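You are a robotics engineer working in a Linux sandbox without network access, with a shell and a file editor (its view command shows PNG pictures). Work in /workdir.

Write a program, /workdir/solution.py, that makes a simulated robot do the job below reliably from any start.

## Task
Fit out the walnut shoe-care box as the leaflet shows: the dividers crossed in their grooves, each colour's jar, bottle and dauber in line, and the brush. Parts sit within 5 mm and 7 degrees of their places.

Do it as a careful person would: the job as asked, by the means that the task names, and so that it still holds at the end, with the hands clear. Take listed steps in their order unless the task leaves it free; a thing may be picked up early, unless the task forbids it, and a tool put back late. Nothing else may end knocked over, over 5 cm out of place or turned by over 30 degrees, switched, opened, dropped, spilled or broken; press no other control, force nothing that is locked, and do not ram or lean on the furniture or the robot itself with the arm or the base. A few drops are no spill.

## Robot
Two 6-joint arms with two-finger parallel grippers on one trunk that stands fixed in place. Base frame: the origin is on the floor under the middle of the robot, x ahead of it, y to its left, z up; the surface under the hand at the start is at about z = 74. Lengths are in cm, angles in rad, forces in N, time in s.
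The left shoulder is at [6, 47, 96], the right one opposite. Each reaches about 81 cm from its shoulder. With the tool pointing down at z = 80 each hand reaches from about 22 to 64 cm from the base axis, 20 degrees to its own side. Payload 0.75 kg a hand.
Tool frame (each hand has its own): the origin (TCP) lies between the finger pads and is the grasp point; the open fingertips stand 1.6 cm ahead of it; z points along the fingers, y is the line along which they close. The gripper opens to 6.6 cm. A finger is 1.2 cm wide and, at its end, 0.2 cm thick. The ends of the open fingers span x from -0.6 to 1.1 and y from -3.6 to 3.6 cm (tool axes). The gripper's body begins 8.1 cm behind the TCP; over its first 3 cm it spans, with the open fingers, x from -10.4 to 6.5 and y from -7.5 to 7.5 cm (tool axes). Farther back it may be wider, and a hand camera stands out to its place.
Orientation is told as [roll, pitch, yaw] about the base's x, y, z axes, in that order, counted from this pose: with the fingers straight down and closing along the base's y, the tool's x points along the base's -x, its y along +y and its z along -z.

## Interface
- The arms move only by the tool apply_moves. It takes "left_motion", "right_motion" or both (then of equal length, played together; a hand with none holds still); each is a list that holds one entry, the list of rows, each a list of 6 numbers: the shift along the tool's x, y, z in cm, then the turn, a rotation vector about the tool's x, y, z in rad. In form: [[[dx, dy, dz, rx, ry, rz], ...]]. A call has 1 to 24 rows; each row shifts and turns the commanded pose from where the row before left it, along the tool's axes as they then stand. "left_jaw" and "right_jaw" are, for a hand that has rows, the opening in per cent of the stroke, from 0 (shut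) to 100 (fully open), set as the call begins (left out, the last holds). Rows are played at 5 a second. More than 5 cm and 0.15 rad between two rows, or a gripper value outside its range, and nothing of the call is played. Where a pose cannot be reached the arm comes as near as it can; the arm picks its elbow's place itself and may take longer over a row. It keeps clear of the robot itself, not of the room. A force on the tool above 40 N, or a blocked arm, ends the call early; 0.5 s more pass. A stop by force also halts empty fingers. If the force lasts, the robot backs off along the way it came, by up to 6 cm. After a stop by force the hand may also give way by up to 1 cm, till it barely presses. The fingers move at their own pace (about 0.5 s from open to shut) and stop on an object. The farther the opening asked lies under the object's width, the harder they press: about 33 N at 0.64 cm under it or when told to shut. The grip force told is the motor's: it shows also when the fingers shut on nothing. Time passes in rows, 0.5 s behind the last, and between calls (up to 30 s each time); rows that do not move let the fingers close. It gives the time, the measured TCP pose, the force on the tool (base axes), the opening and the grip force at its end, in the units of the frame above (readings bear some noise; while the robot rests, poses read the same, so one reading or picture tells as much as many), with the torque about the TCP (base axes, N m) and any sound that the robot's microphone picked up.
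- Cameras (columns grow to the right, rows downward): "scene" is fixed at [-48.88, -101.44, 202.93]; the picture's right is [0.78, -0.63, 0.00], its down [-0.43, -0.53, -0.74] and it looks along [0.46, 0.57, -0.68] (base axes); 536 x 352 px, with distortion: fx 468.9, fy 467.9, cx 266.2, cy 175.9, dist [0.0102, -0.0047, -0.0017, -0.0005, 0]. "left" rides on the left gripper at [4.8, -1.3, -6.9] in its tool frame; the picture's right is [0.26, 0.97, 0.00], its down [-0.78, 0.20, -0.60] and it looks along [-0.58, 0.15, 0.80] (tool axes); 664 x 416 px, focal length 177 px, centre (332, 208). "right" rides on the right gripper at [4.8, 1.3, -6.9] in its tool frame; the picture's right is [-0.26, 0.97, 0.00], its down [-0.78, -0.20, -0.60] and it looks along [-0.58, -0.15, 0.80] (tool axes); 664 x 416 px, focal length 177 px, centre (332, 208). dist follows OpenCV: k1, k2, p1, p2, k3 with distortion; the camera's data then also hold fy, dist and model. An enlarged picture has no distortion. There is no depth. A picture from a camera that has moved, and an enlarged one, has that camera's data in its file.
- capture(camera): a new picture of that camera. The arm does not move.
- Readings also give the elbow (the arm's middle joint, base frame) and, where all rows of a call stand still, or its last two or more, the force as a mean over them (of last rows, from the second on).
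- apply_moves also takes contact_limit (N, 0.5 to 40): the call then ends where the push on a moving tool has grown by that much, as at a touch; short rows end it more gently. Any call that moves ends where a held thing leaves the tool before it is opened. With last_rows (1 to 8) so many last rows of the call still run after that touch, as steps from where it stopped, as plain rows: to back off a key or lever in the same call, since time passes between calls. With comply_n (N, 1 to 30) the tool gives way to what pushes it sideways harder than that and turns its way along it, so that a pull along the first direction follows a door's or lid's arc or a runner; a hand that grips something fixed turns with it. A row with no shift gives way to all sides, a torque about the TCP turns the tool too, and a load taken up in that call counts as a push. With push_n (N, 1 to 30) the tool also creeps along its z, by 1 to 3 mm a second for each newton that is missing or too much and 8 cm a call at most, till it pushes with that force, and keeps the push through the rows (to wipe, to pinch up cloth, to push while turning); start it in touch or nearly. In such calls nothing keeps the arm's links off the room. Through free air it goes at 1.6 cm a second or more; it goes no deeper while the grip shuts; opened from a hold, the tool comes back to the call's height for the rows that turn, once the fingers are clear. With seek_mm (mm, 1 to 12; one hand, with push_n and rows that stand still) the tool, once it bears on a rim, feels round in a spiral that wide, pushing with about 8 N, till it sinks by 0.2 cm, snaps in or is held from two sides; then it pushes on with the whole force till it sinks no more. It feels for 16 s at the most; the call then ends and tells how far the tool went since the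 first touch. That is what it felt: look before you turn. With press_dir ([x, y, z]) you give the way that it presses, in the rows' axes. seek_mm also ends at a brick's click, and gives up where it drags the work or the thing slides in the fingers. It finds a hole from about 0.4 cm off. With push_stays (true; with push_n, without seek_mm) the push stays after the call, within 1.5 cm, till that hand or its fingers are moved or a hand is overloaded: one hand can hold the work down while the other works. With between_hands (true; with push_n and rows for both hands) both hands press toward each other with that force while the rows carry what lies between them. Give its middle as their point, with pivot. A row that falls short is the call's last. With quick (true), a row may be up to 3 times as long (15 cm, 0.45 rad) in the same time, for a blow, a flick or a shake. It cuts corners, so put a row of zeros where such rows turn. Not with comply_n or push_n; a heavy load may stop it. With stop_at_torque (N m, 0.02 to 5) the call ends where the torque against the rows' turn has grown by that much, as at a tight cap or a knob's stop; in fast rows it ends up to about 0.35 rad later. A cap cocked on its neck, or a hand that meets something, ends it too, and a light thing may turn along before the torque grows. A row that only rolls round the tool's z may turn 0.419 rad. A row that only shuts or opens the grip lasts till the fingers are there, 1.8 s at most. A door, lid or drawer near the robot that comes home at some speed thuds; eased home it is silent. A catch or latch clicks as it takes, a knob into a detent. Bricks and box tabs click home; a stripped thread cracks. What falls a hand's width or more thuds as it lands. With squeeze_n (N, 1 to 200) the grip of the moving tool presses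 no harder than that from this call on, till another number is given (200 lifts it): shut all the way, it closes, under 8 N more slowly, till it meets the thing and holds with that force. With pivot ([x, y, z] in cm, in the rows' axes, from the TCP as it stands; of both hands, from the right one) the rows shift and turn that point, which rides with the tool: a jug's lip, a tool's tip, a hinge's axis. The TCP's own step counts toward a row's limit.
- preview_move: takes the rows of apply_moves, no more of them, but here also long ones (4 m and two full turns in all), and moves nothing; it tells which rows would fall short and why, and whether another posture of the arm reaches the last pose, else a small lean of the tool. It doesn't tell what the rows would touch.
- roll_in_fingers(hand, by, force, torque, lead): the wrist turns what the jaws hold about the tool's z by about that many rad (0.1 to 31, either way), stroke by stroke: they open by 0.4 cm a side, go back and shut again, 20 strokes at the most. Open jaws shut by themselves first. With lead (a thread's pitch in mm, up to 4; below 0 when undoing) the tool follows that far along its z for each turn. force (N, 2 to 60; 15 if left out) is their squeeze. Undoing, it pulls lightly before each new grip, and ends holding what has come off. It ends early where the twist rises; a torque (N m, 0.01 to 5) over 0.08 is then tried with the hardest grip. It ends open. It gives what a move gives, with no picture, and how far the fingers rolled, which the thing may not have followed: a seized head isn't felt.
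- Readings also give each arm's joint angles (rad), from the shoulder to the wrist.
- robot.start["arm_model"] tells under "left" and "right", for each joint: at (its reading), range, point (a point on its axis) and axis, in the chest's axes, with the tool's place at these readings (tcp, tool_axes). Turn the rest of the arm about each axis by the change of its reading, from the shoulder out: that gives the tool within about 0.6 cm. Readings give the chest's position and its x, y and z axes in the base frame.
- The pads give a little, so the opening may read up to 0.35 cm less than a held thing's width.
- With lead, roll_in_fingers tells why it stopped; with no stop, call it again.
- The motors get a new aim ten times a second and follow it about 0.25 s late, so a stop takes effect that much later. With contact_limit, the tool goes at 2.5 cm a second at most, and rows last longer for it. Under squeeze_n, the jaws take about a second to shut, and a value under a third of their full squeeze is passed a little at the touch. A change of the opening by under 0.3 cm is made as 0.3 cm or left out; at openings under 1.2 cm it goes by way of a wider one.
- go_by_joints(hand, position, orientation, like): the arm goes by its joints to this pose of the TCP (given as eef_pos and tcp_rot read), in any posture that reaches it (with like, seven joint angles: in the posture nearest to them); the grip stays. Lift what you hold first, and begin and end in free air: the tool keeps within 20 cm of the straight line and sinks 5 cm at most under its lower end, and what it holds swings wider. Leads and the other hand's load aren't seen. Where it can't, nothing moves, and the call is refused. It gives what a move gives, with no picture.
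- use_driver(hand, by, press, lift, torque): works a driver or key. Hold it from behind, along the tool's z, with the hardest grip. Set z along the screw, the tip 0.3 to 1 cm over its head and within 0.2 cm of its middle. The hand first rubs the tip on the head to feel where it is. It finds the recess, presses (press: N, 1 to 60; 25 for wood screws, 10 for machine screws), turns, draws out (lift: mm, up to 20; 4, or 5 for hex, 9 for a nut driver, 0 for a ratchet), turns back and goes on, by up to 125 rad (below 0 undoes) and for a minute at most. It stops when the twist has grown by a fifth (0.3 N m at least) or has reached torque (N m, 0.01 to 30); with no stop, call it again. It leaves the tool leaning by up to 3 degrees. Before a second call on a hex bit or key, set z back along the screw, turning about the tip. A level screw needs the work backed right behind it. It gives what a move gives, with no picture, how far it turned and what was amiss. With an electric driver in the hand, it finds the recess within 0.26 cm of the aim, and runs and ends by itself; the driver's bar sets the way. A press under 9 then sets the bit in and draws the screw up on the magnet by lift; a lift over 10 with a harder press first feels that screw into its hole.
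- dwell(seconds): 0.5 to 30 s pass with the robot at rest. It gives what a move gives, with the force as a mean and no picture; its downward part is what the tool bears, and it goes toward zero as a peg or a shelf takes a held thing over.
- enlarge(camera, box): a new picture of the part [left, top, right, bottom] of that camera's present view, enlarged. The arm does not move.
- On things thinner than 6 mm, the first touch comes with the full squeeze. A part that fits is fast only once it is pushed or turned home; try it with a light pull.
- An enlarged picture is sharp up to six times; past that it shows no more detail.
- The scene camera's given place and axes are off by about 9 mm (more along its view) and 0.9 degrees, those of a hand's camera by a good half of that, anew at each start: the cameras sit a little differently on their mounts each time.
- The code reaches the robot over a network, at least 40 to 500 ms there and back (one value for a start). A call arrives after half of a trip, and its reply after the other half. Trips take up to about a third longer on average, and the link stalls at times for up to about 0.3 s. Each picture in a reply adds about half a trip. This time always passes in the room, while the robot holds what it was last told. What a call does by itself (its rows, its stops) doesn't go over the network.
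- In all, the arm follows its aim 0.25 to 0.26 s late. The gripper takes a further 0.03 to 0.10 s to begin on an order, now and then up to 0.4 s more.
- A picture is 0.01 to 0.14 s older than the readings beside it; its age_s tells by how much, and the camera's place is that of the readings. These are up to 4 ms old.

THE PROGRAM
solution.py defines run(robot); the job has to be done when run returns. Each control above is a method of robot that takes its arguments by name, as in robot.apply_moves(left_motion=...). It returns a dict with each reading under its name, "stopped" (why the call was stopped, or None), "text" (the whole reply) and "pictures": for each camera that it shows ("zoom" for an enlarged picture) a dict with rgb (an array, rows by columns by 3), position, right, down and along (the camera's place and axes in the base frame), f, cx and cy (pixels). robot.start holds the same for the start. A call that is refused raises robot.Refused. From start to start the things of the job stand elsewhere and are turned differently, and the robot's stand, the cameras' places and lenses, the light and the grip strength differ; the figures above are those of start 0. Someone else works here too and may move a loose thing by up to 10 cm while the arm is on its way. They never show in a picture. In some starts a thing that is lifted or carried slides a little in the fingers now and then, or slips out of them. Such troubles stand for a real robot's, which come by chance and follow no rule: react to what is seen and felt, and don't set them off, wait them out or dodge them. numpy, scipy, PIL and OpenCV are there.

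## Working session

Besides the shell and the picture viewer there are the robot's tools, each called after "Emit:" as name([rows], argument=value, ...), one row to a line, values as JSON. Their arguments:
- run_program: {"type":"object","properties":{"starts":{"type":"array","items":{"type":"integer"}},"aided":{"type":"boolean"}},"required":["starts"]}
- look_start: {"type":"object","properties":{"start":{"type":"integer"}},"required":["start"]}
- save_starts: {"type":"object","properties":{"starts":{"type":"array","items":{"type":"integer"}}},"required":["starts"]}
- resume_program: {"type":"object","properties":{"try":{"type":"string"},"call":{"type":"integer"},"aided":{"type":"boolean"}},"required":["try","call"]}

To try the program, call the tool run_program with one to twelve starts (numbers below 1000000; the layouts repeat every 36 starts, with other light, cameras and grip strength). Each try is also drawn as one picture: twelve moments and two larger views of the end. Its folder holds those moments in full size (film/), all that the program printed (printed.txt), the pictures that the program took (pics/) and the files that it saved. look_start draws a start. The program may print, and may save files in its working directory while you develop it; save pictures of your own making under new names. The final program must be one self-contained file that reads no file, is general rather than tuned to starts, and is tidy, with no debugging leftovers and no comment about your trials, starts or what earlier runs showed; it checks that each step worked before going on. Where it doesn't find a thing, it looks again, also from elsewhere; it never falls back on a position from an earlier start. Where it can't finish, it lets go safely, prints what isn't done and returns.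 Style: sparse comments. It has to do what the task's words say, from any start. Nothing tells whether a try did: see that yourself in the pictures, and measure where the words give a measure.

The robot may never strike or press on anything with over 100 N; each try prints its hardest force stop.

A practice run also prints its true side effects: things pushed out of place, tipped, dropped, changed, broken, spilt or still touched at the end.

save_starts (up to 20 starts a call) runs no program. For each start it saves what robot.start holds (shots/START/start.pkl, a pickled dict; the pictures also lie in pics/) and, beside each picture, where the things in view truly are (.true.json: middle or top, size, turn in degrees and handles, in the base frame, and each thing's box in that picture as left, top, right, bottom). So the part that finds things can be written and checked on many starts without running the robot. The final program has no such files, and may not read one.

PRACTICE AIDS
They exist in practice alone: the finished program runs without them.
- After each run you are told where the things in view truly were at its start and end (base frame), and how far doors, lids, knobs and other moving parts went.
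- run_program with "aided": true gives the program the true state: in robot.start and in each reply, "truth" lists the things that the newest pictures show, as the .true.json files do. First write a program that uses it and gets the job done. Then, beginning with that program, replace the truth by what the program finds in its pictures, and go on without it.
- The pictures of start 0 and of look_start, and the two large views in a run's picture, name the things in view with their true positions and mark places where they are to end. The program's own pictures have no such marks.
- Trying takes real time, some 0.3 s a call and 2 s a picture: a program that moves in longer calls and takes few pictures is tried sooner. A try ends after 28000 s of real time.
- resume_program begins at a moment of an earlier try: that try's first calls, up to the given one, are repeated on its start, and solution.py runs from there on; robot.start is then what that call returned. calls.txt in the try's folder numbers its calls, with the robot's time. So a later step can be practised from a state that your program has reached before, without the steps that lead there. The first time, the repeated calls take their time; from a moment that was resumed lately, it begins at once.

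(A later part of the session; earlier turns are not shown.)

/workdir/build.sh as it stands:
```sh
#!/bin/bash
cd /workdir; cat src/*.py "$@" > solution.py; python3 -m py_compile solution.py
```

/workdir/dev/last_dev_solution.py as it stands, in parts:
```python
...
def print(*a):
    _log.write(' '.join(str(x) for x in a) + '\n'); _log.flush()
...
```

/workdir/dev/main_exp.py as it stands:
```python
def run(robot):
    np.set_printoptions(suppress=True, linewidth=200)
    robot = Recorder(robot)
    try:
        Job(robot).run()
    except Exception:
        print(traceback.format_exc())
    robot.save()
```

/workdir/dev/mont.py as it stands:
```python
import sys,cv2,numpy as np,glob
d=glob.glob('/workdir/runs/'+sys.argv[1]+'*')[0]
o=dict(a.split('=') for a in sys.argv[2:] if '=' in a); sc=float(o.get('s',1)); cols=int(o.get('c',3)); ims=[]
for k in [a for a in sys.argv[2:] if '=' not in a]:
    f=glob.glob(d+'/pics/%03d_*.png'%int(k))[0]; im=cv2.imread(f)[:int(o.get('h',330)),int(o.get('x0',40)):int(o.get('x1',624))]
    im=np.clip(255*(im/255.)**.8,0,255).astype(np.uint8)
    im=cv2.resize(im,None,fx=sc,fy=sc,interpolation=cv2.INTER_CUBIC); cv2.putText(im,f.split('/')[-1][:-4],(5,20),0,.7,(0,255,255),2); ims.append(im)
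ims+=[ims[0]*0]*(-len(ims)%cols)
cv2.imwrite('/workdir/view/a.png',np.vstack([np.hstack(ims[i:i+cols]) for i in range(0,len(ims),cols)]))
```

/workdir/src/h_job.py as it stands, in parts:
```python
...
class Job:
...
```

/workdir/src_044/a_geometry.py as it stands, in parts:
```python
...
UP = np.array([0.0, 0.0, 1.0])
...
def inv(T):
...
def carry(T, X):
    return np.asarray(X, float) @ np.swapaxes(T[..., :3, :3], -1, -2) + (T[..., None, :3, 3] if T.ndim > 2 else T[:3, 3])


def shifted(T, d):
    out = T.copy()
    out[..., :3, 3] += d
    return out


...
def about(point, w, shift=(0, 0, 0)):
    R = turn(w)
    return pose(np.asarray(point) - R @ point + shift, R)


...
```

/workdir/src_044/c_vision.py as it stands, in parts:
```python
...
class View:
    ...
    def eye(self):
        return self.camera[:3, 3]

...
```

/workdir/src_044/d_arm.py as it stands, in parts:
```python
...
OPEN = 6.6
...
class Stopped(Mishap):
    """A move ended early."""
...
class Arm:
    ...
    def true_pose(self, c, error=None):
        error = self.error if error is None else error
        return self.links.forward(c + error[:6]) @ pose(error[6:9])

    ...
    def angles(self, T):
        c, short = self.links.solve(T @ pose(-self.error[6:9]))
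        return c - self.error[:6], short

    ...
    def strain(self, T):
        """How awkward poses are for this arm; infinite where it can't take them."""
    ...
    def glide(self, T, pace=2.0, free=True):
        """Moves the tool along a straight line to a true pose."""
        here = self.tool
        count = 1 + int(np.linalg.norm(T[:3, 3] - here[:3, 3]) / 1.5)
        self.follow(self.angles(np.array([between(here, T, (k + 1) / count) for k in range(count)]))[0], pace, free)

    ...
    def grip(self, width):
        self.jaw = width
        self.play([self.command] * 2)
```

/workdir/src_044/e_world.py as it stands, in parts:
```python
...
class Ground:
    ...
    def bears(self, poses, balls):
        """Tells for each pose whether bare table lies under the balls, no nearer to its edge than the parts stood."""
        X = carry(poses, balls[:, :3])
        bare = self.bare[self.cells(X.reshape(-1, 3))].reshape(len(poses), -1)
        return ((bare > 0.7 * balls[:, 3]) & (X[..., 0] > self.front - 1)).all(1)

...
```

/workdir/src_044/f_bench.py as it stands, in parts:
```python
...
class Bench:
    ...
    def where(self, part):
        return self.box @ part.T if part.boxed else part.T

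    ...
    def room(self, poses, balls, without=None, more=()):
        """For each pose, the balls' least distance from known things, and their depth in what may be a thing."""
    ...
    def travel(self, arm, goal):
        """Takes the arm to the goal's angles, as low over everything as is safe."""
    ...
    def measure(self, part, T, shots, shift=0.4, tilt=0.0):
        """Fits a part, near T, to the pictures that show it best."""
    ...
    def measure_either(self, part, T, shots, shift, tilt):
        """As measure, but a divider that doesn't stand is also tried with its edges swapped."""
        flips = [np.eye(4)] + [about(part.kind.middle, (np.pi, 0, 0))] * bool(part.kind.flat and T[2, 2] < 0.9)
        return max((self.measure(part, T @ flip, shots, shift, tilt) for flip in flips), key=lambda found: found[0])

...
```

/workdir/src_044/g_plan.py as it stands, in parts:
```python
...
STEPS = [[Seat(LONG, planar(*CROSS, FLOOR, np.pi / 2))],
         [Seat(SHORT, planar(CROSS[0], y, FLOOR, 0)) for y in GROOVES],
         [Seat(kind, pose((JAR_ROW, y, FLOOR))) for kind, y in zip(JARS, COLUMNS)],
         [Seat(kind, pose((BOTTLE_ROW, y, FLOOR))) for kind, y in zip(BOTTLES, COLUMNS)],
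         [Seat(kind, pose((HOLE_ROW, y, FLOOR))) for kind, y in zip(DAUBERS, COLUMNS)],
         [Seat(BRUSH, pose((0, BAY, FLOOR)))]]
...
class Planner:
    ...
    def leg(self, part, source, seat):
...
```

View /workdir/view/a.png

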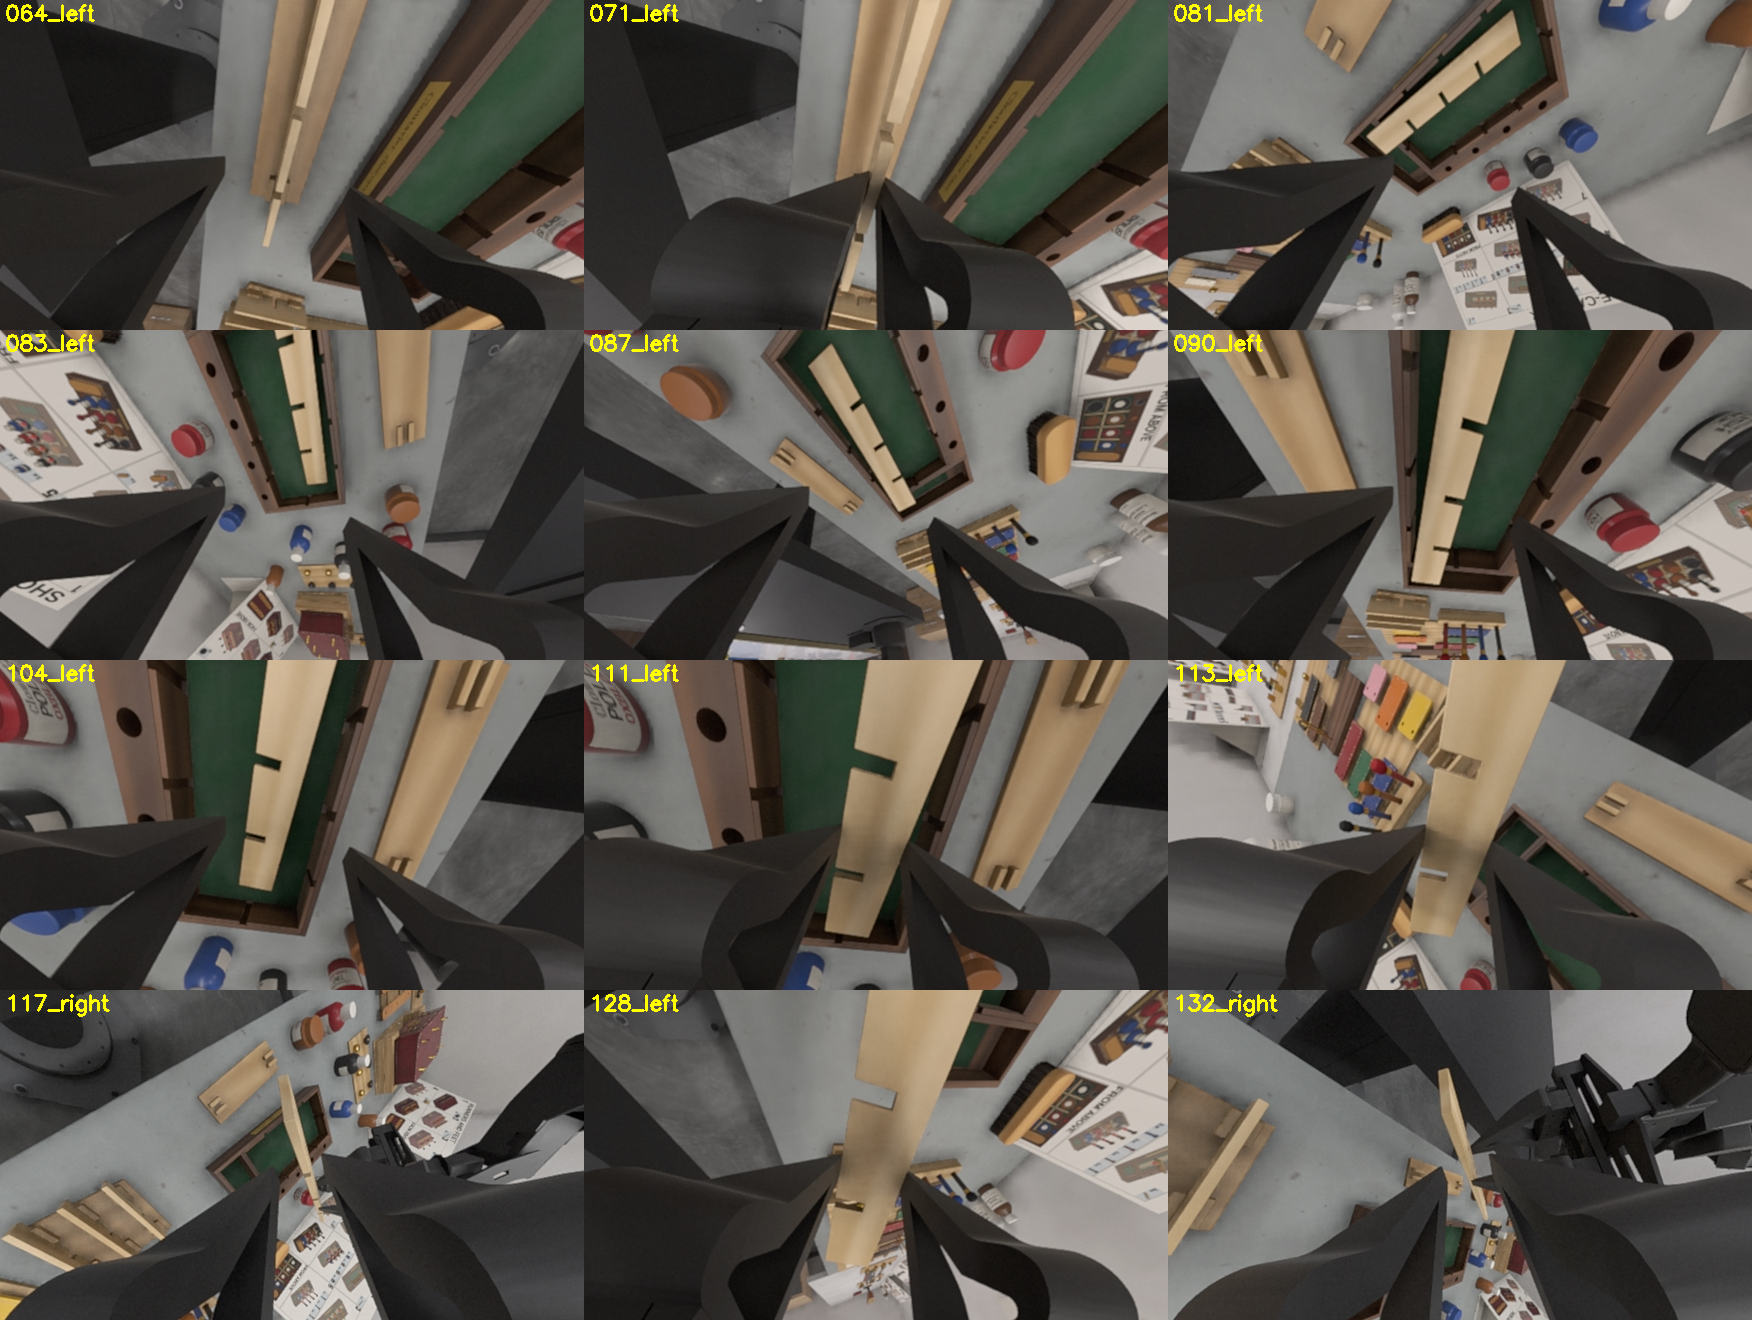

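```bash
cd /workdir && python3 dev/mont.py 045_start3001 117 132 146 161 227 241 661 670 s=2 x0=220 x1=450 h=280 c=4 && cp view/a.png view/b.png && python3 dev/mont.py 045_start3001 206 208 220 223 312 327 330 417 431 435 521 564 567 652 657 661 s=0.75 c=4; sed -n 103,120p runs/045_start3001/calls.txt
```

```text
103 210.6 s capture
104 214.5 s apply_moves
105 216.7 s apply_moves
106 216.7 s capture
107 217.9 s apply_moves
108 220.7 s apply_moves
109 221.6 s apply_moves
110 222.8 s apply_moves
111 224.8 s apply_moves
112 226.4 s apply_moves
113 230.9 s apply_moves
114 236.3 s apply_moves
115 237.3 s apply_moves
116 237.3 s capture
117 240.8 s apply_moves
118 242.8 s apply_moves
119 242.9 s capture
120 244.0 s apply_moves
```

View /workdir/view/b.png

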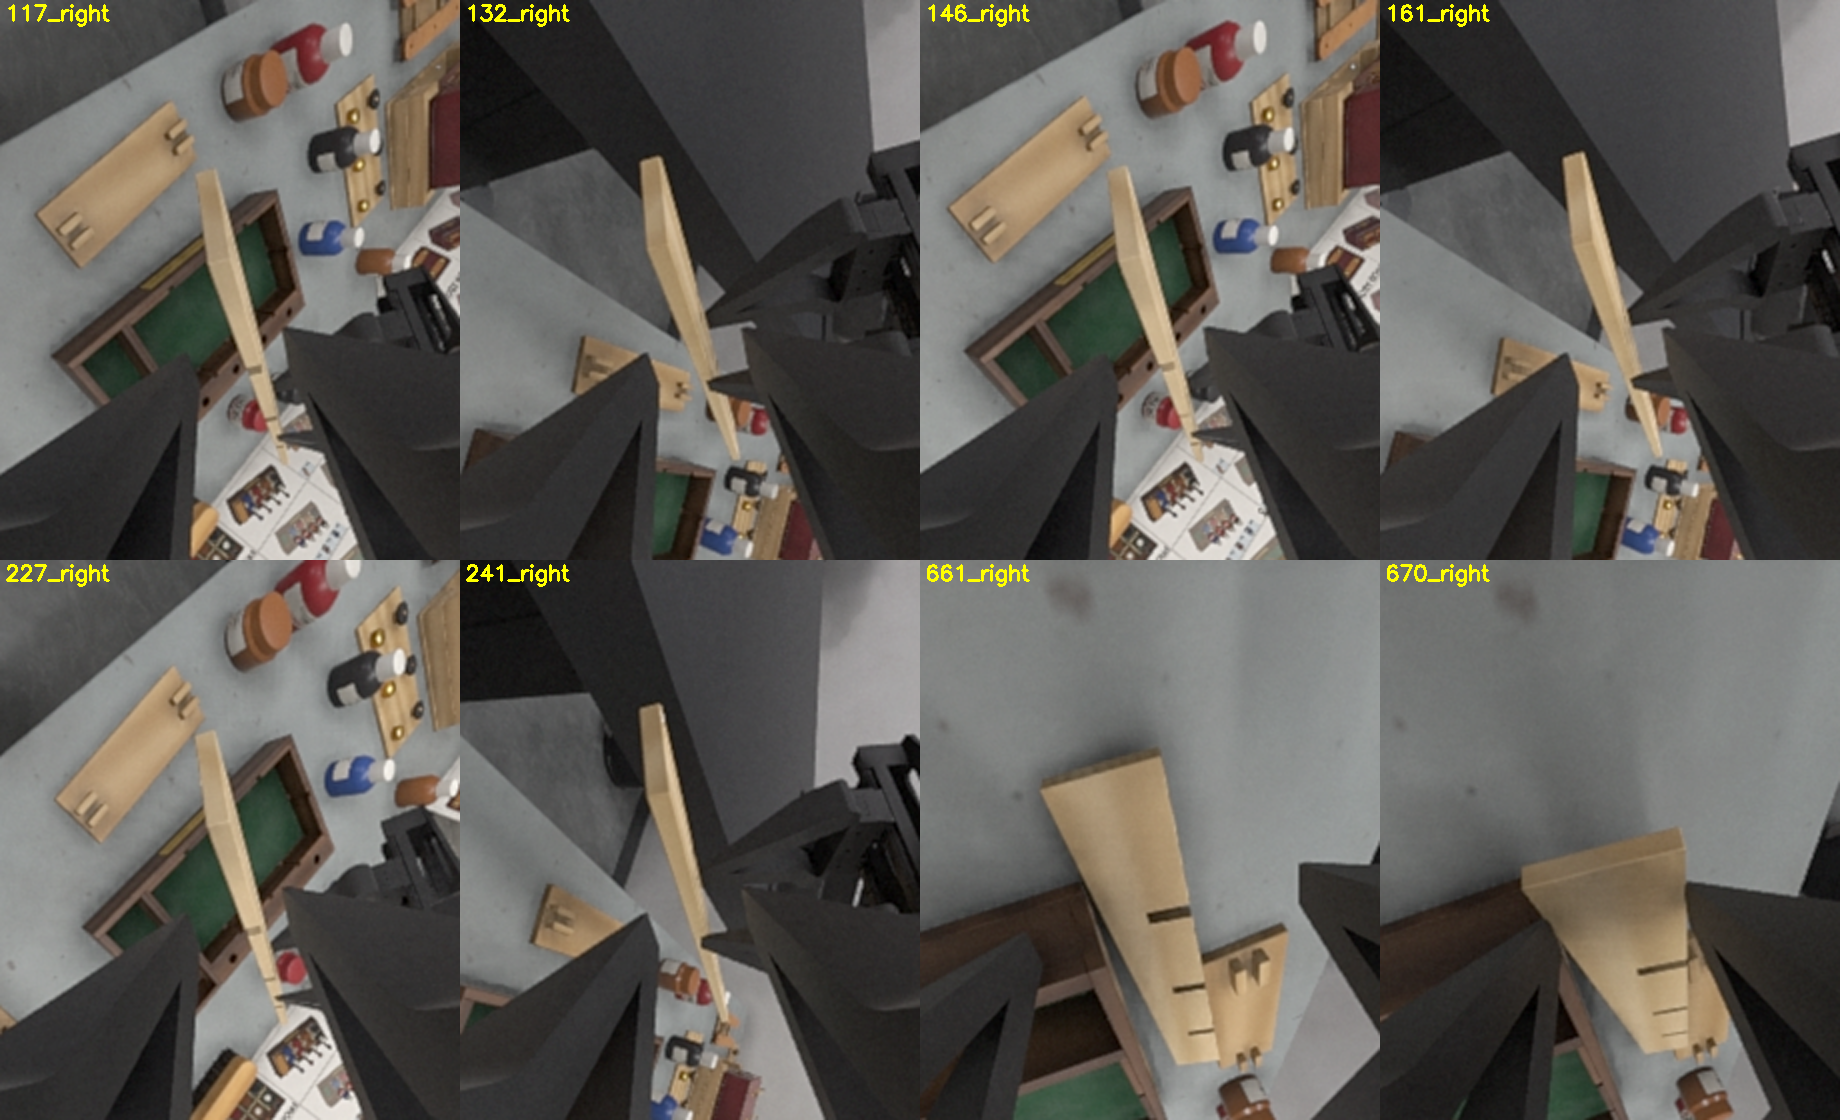

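View /workdir/view/a.png

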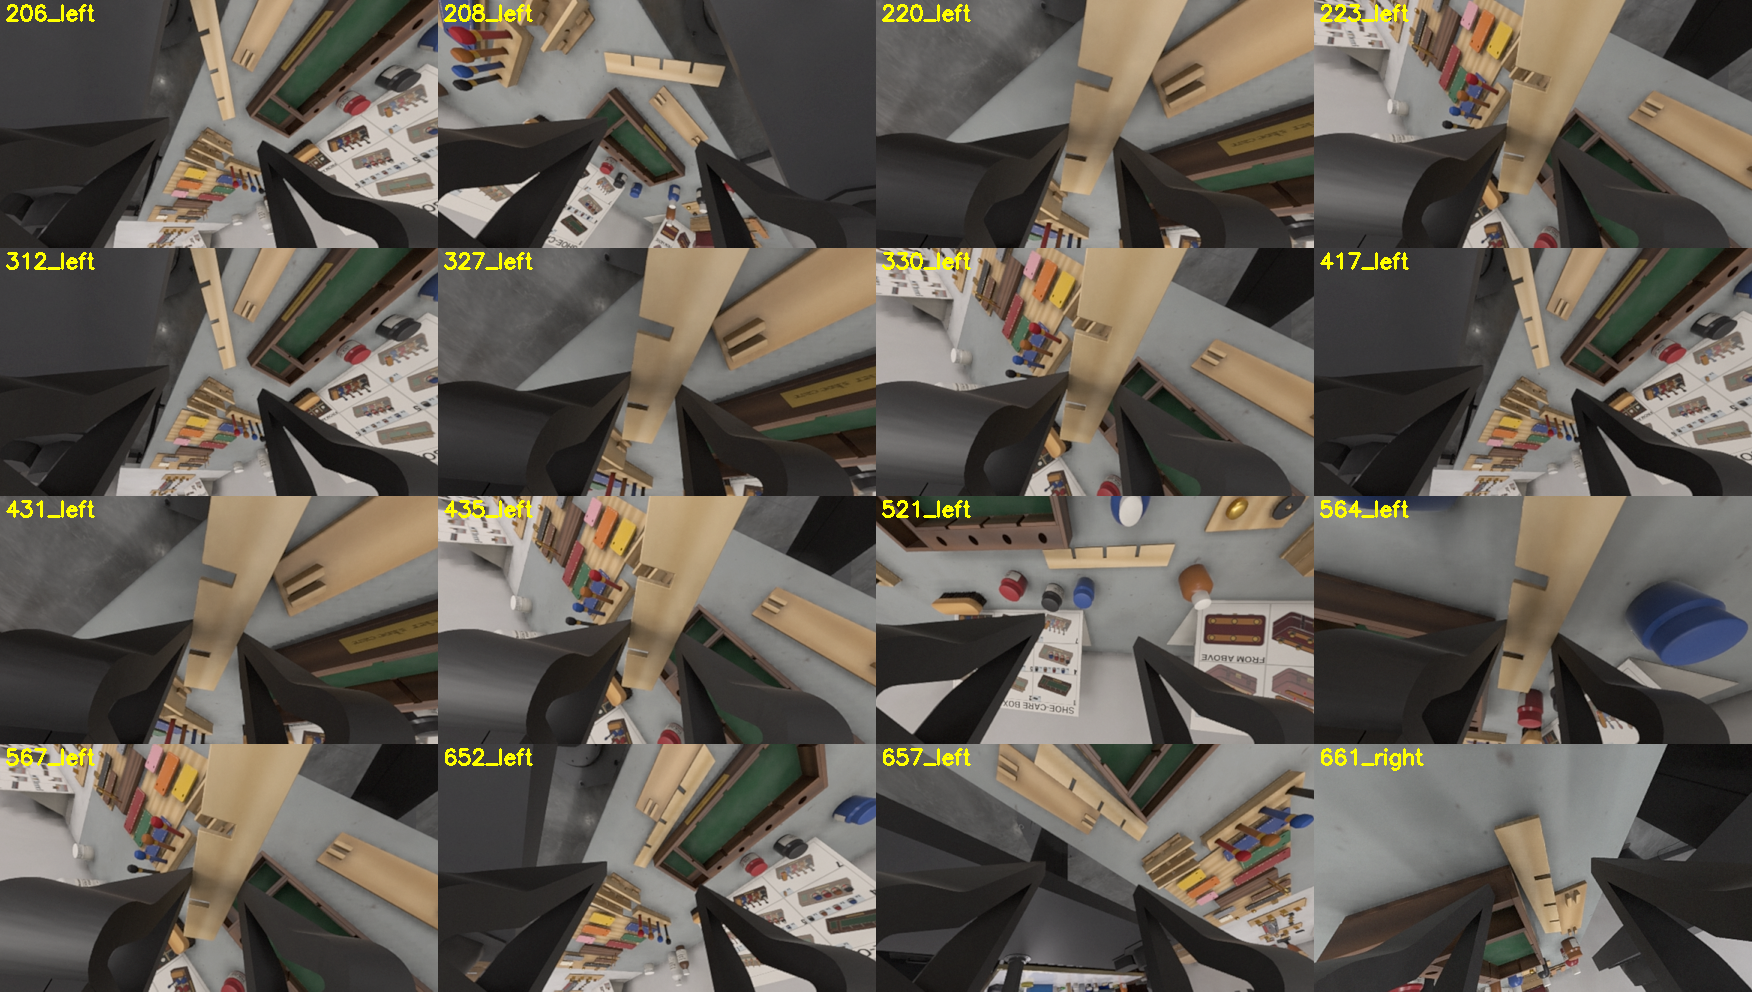

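```bash
cd /workdir && python3 - <<'EOF'
p='src/f_bench.py'
s=open(p).read()
a='''        """As measure, but a divider that doesn't stand is also tried with its edges swapped."""
        flips = [np.eye(4)] + [about(part.kind.middle, (np.pi, 0, 0))] * bool(part.kind.flat and T[2, 2] < 0.9)
'''
b='''        """As measure, but a divider that doesn't stand is also tried with its edges swapped, if a picture shows its face."""
        face = part.kind.flat and any(abs(carry(inv(T), shot.eye)[1]) > 4 for shot in shots)
        if part.kind.flat and T[2, 2] < 0.9 and len(shots) == 1: print("   flips", face, round(carry(inv(T), shots[0].eye)[1], 1), [round(self.measure(part, T @ f, shots, shift, tilt)[0], 2) for f in (np.eye(4), about(part.kind.middle, (np.pi, 0, 0)))])  # dbg
        flips = [np.eye(4)] + [about(part.kind.middle, (np.pi, 0, 0))] * bool(face and T[2, 2] < 0.9)
'''
assert s.count(a)==1
open(p,'w').write(s.replace(a,b))
EOF
cat dev/scenes.py; grep -c "isn't held as it seemed" runs/*/log.txt | grep -v ":0"
```

```text
SCENES = {1: ['short', 'dauber'], 2: ['bottle', 'dauber'], 36: ['brush'], 37: ['long', 'jar']}
runs/043_start2214/log.txt:4
```

```bash
cd /workdir && cat > dev/drop2.py <<'EOF'


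# ---- practice only: lets go of dividers so that they land lying, beside the rack or over the box; ends after the dividers
import os, re
_number = int(re.findall(r'start(\d+)', os.getcwd())[-1]) if re.findall(r'start(\d+)', os.getcwd()) else -1
_todo = ['long', 'short']
_plain_pick, _plain_advance = Job.pick, Job.advance
_rng = np.random.default_rng(max(_number, 0))
def _pick(self, leg):
    _plain_pick(self, leg)
    name = leg.part.kind.name
    for word in _todo:
        if word in name:
            _todo.remove(word)
            arm, kind, bench = leg.arm, leg.part.kind, self.bench
            if _number % 2:
                here = arm.load; best = None
                for _ in range(400):
                    a, r = _rng.uniform(0, 6.28), _rng.uniform(0, 9)
                    T = about(carry(here, kind.middle), here[:3, 0] * _rng.choice([-1, 1]) * 0.6, (r * np.cos(a), r * np.sin(a), 0)) @ arm.tool
                    cost = arm.strain(T) + 0.1 * r - 2 * min(bench.room(shifted(T, -3 * UP)[None], arm.balls)[0][0], 2) + 9 * (not bench.ground.bears((T @ inv(arm.held[1]))[None], kind.balls)[0])
                    if best is None or cost < best[0]: best = cost, T
                arm.glide(best[1], 1.0, False)
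            else:
                goal = arm.angles(shifted(bench.where(leg.seat) @ leg.turns[1] @ arm.held[1], 7 * UP))[0]
                t = _rng.uniform(0.55, 0.95)
                T = arm.true_pose(arm.now * (1 - t) + goal * t); T[2, 3] = arm.true_pose(goal)[2, 3]
                bench.travel(arm, arm.angles(T)[0])
            print('DROP', name, carry(arm.load, kind.middle).round(1))
            arm.grip(OPEN)
            raise Stopped('dropped')
Job.pick = _pick
Job.advance = lambda self: STEPS[1] not in self.checked and _plain_advance(self)
EOF
./build.sh dev/hook.py dev/drop2.py dev/main_exp.py
```

```text
(no output)
```

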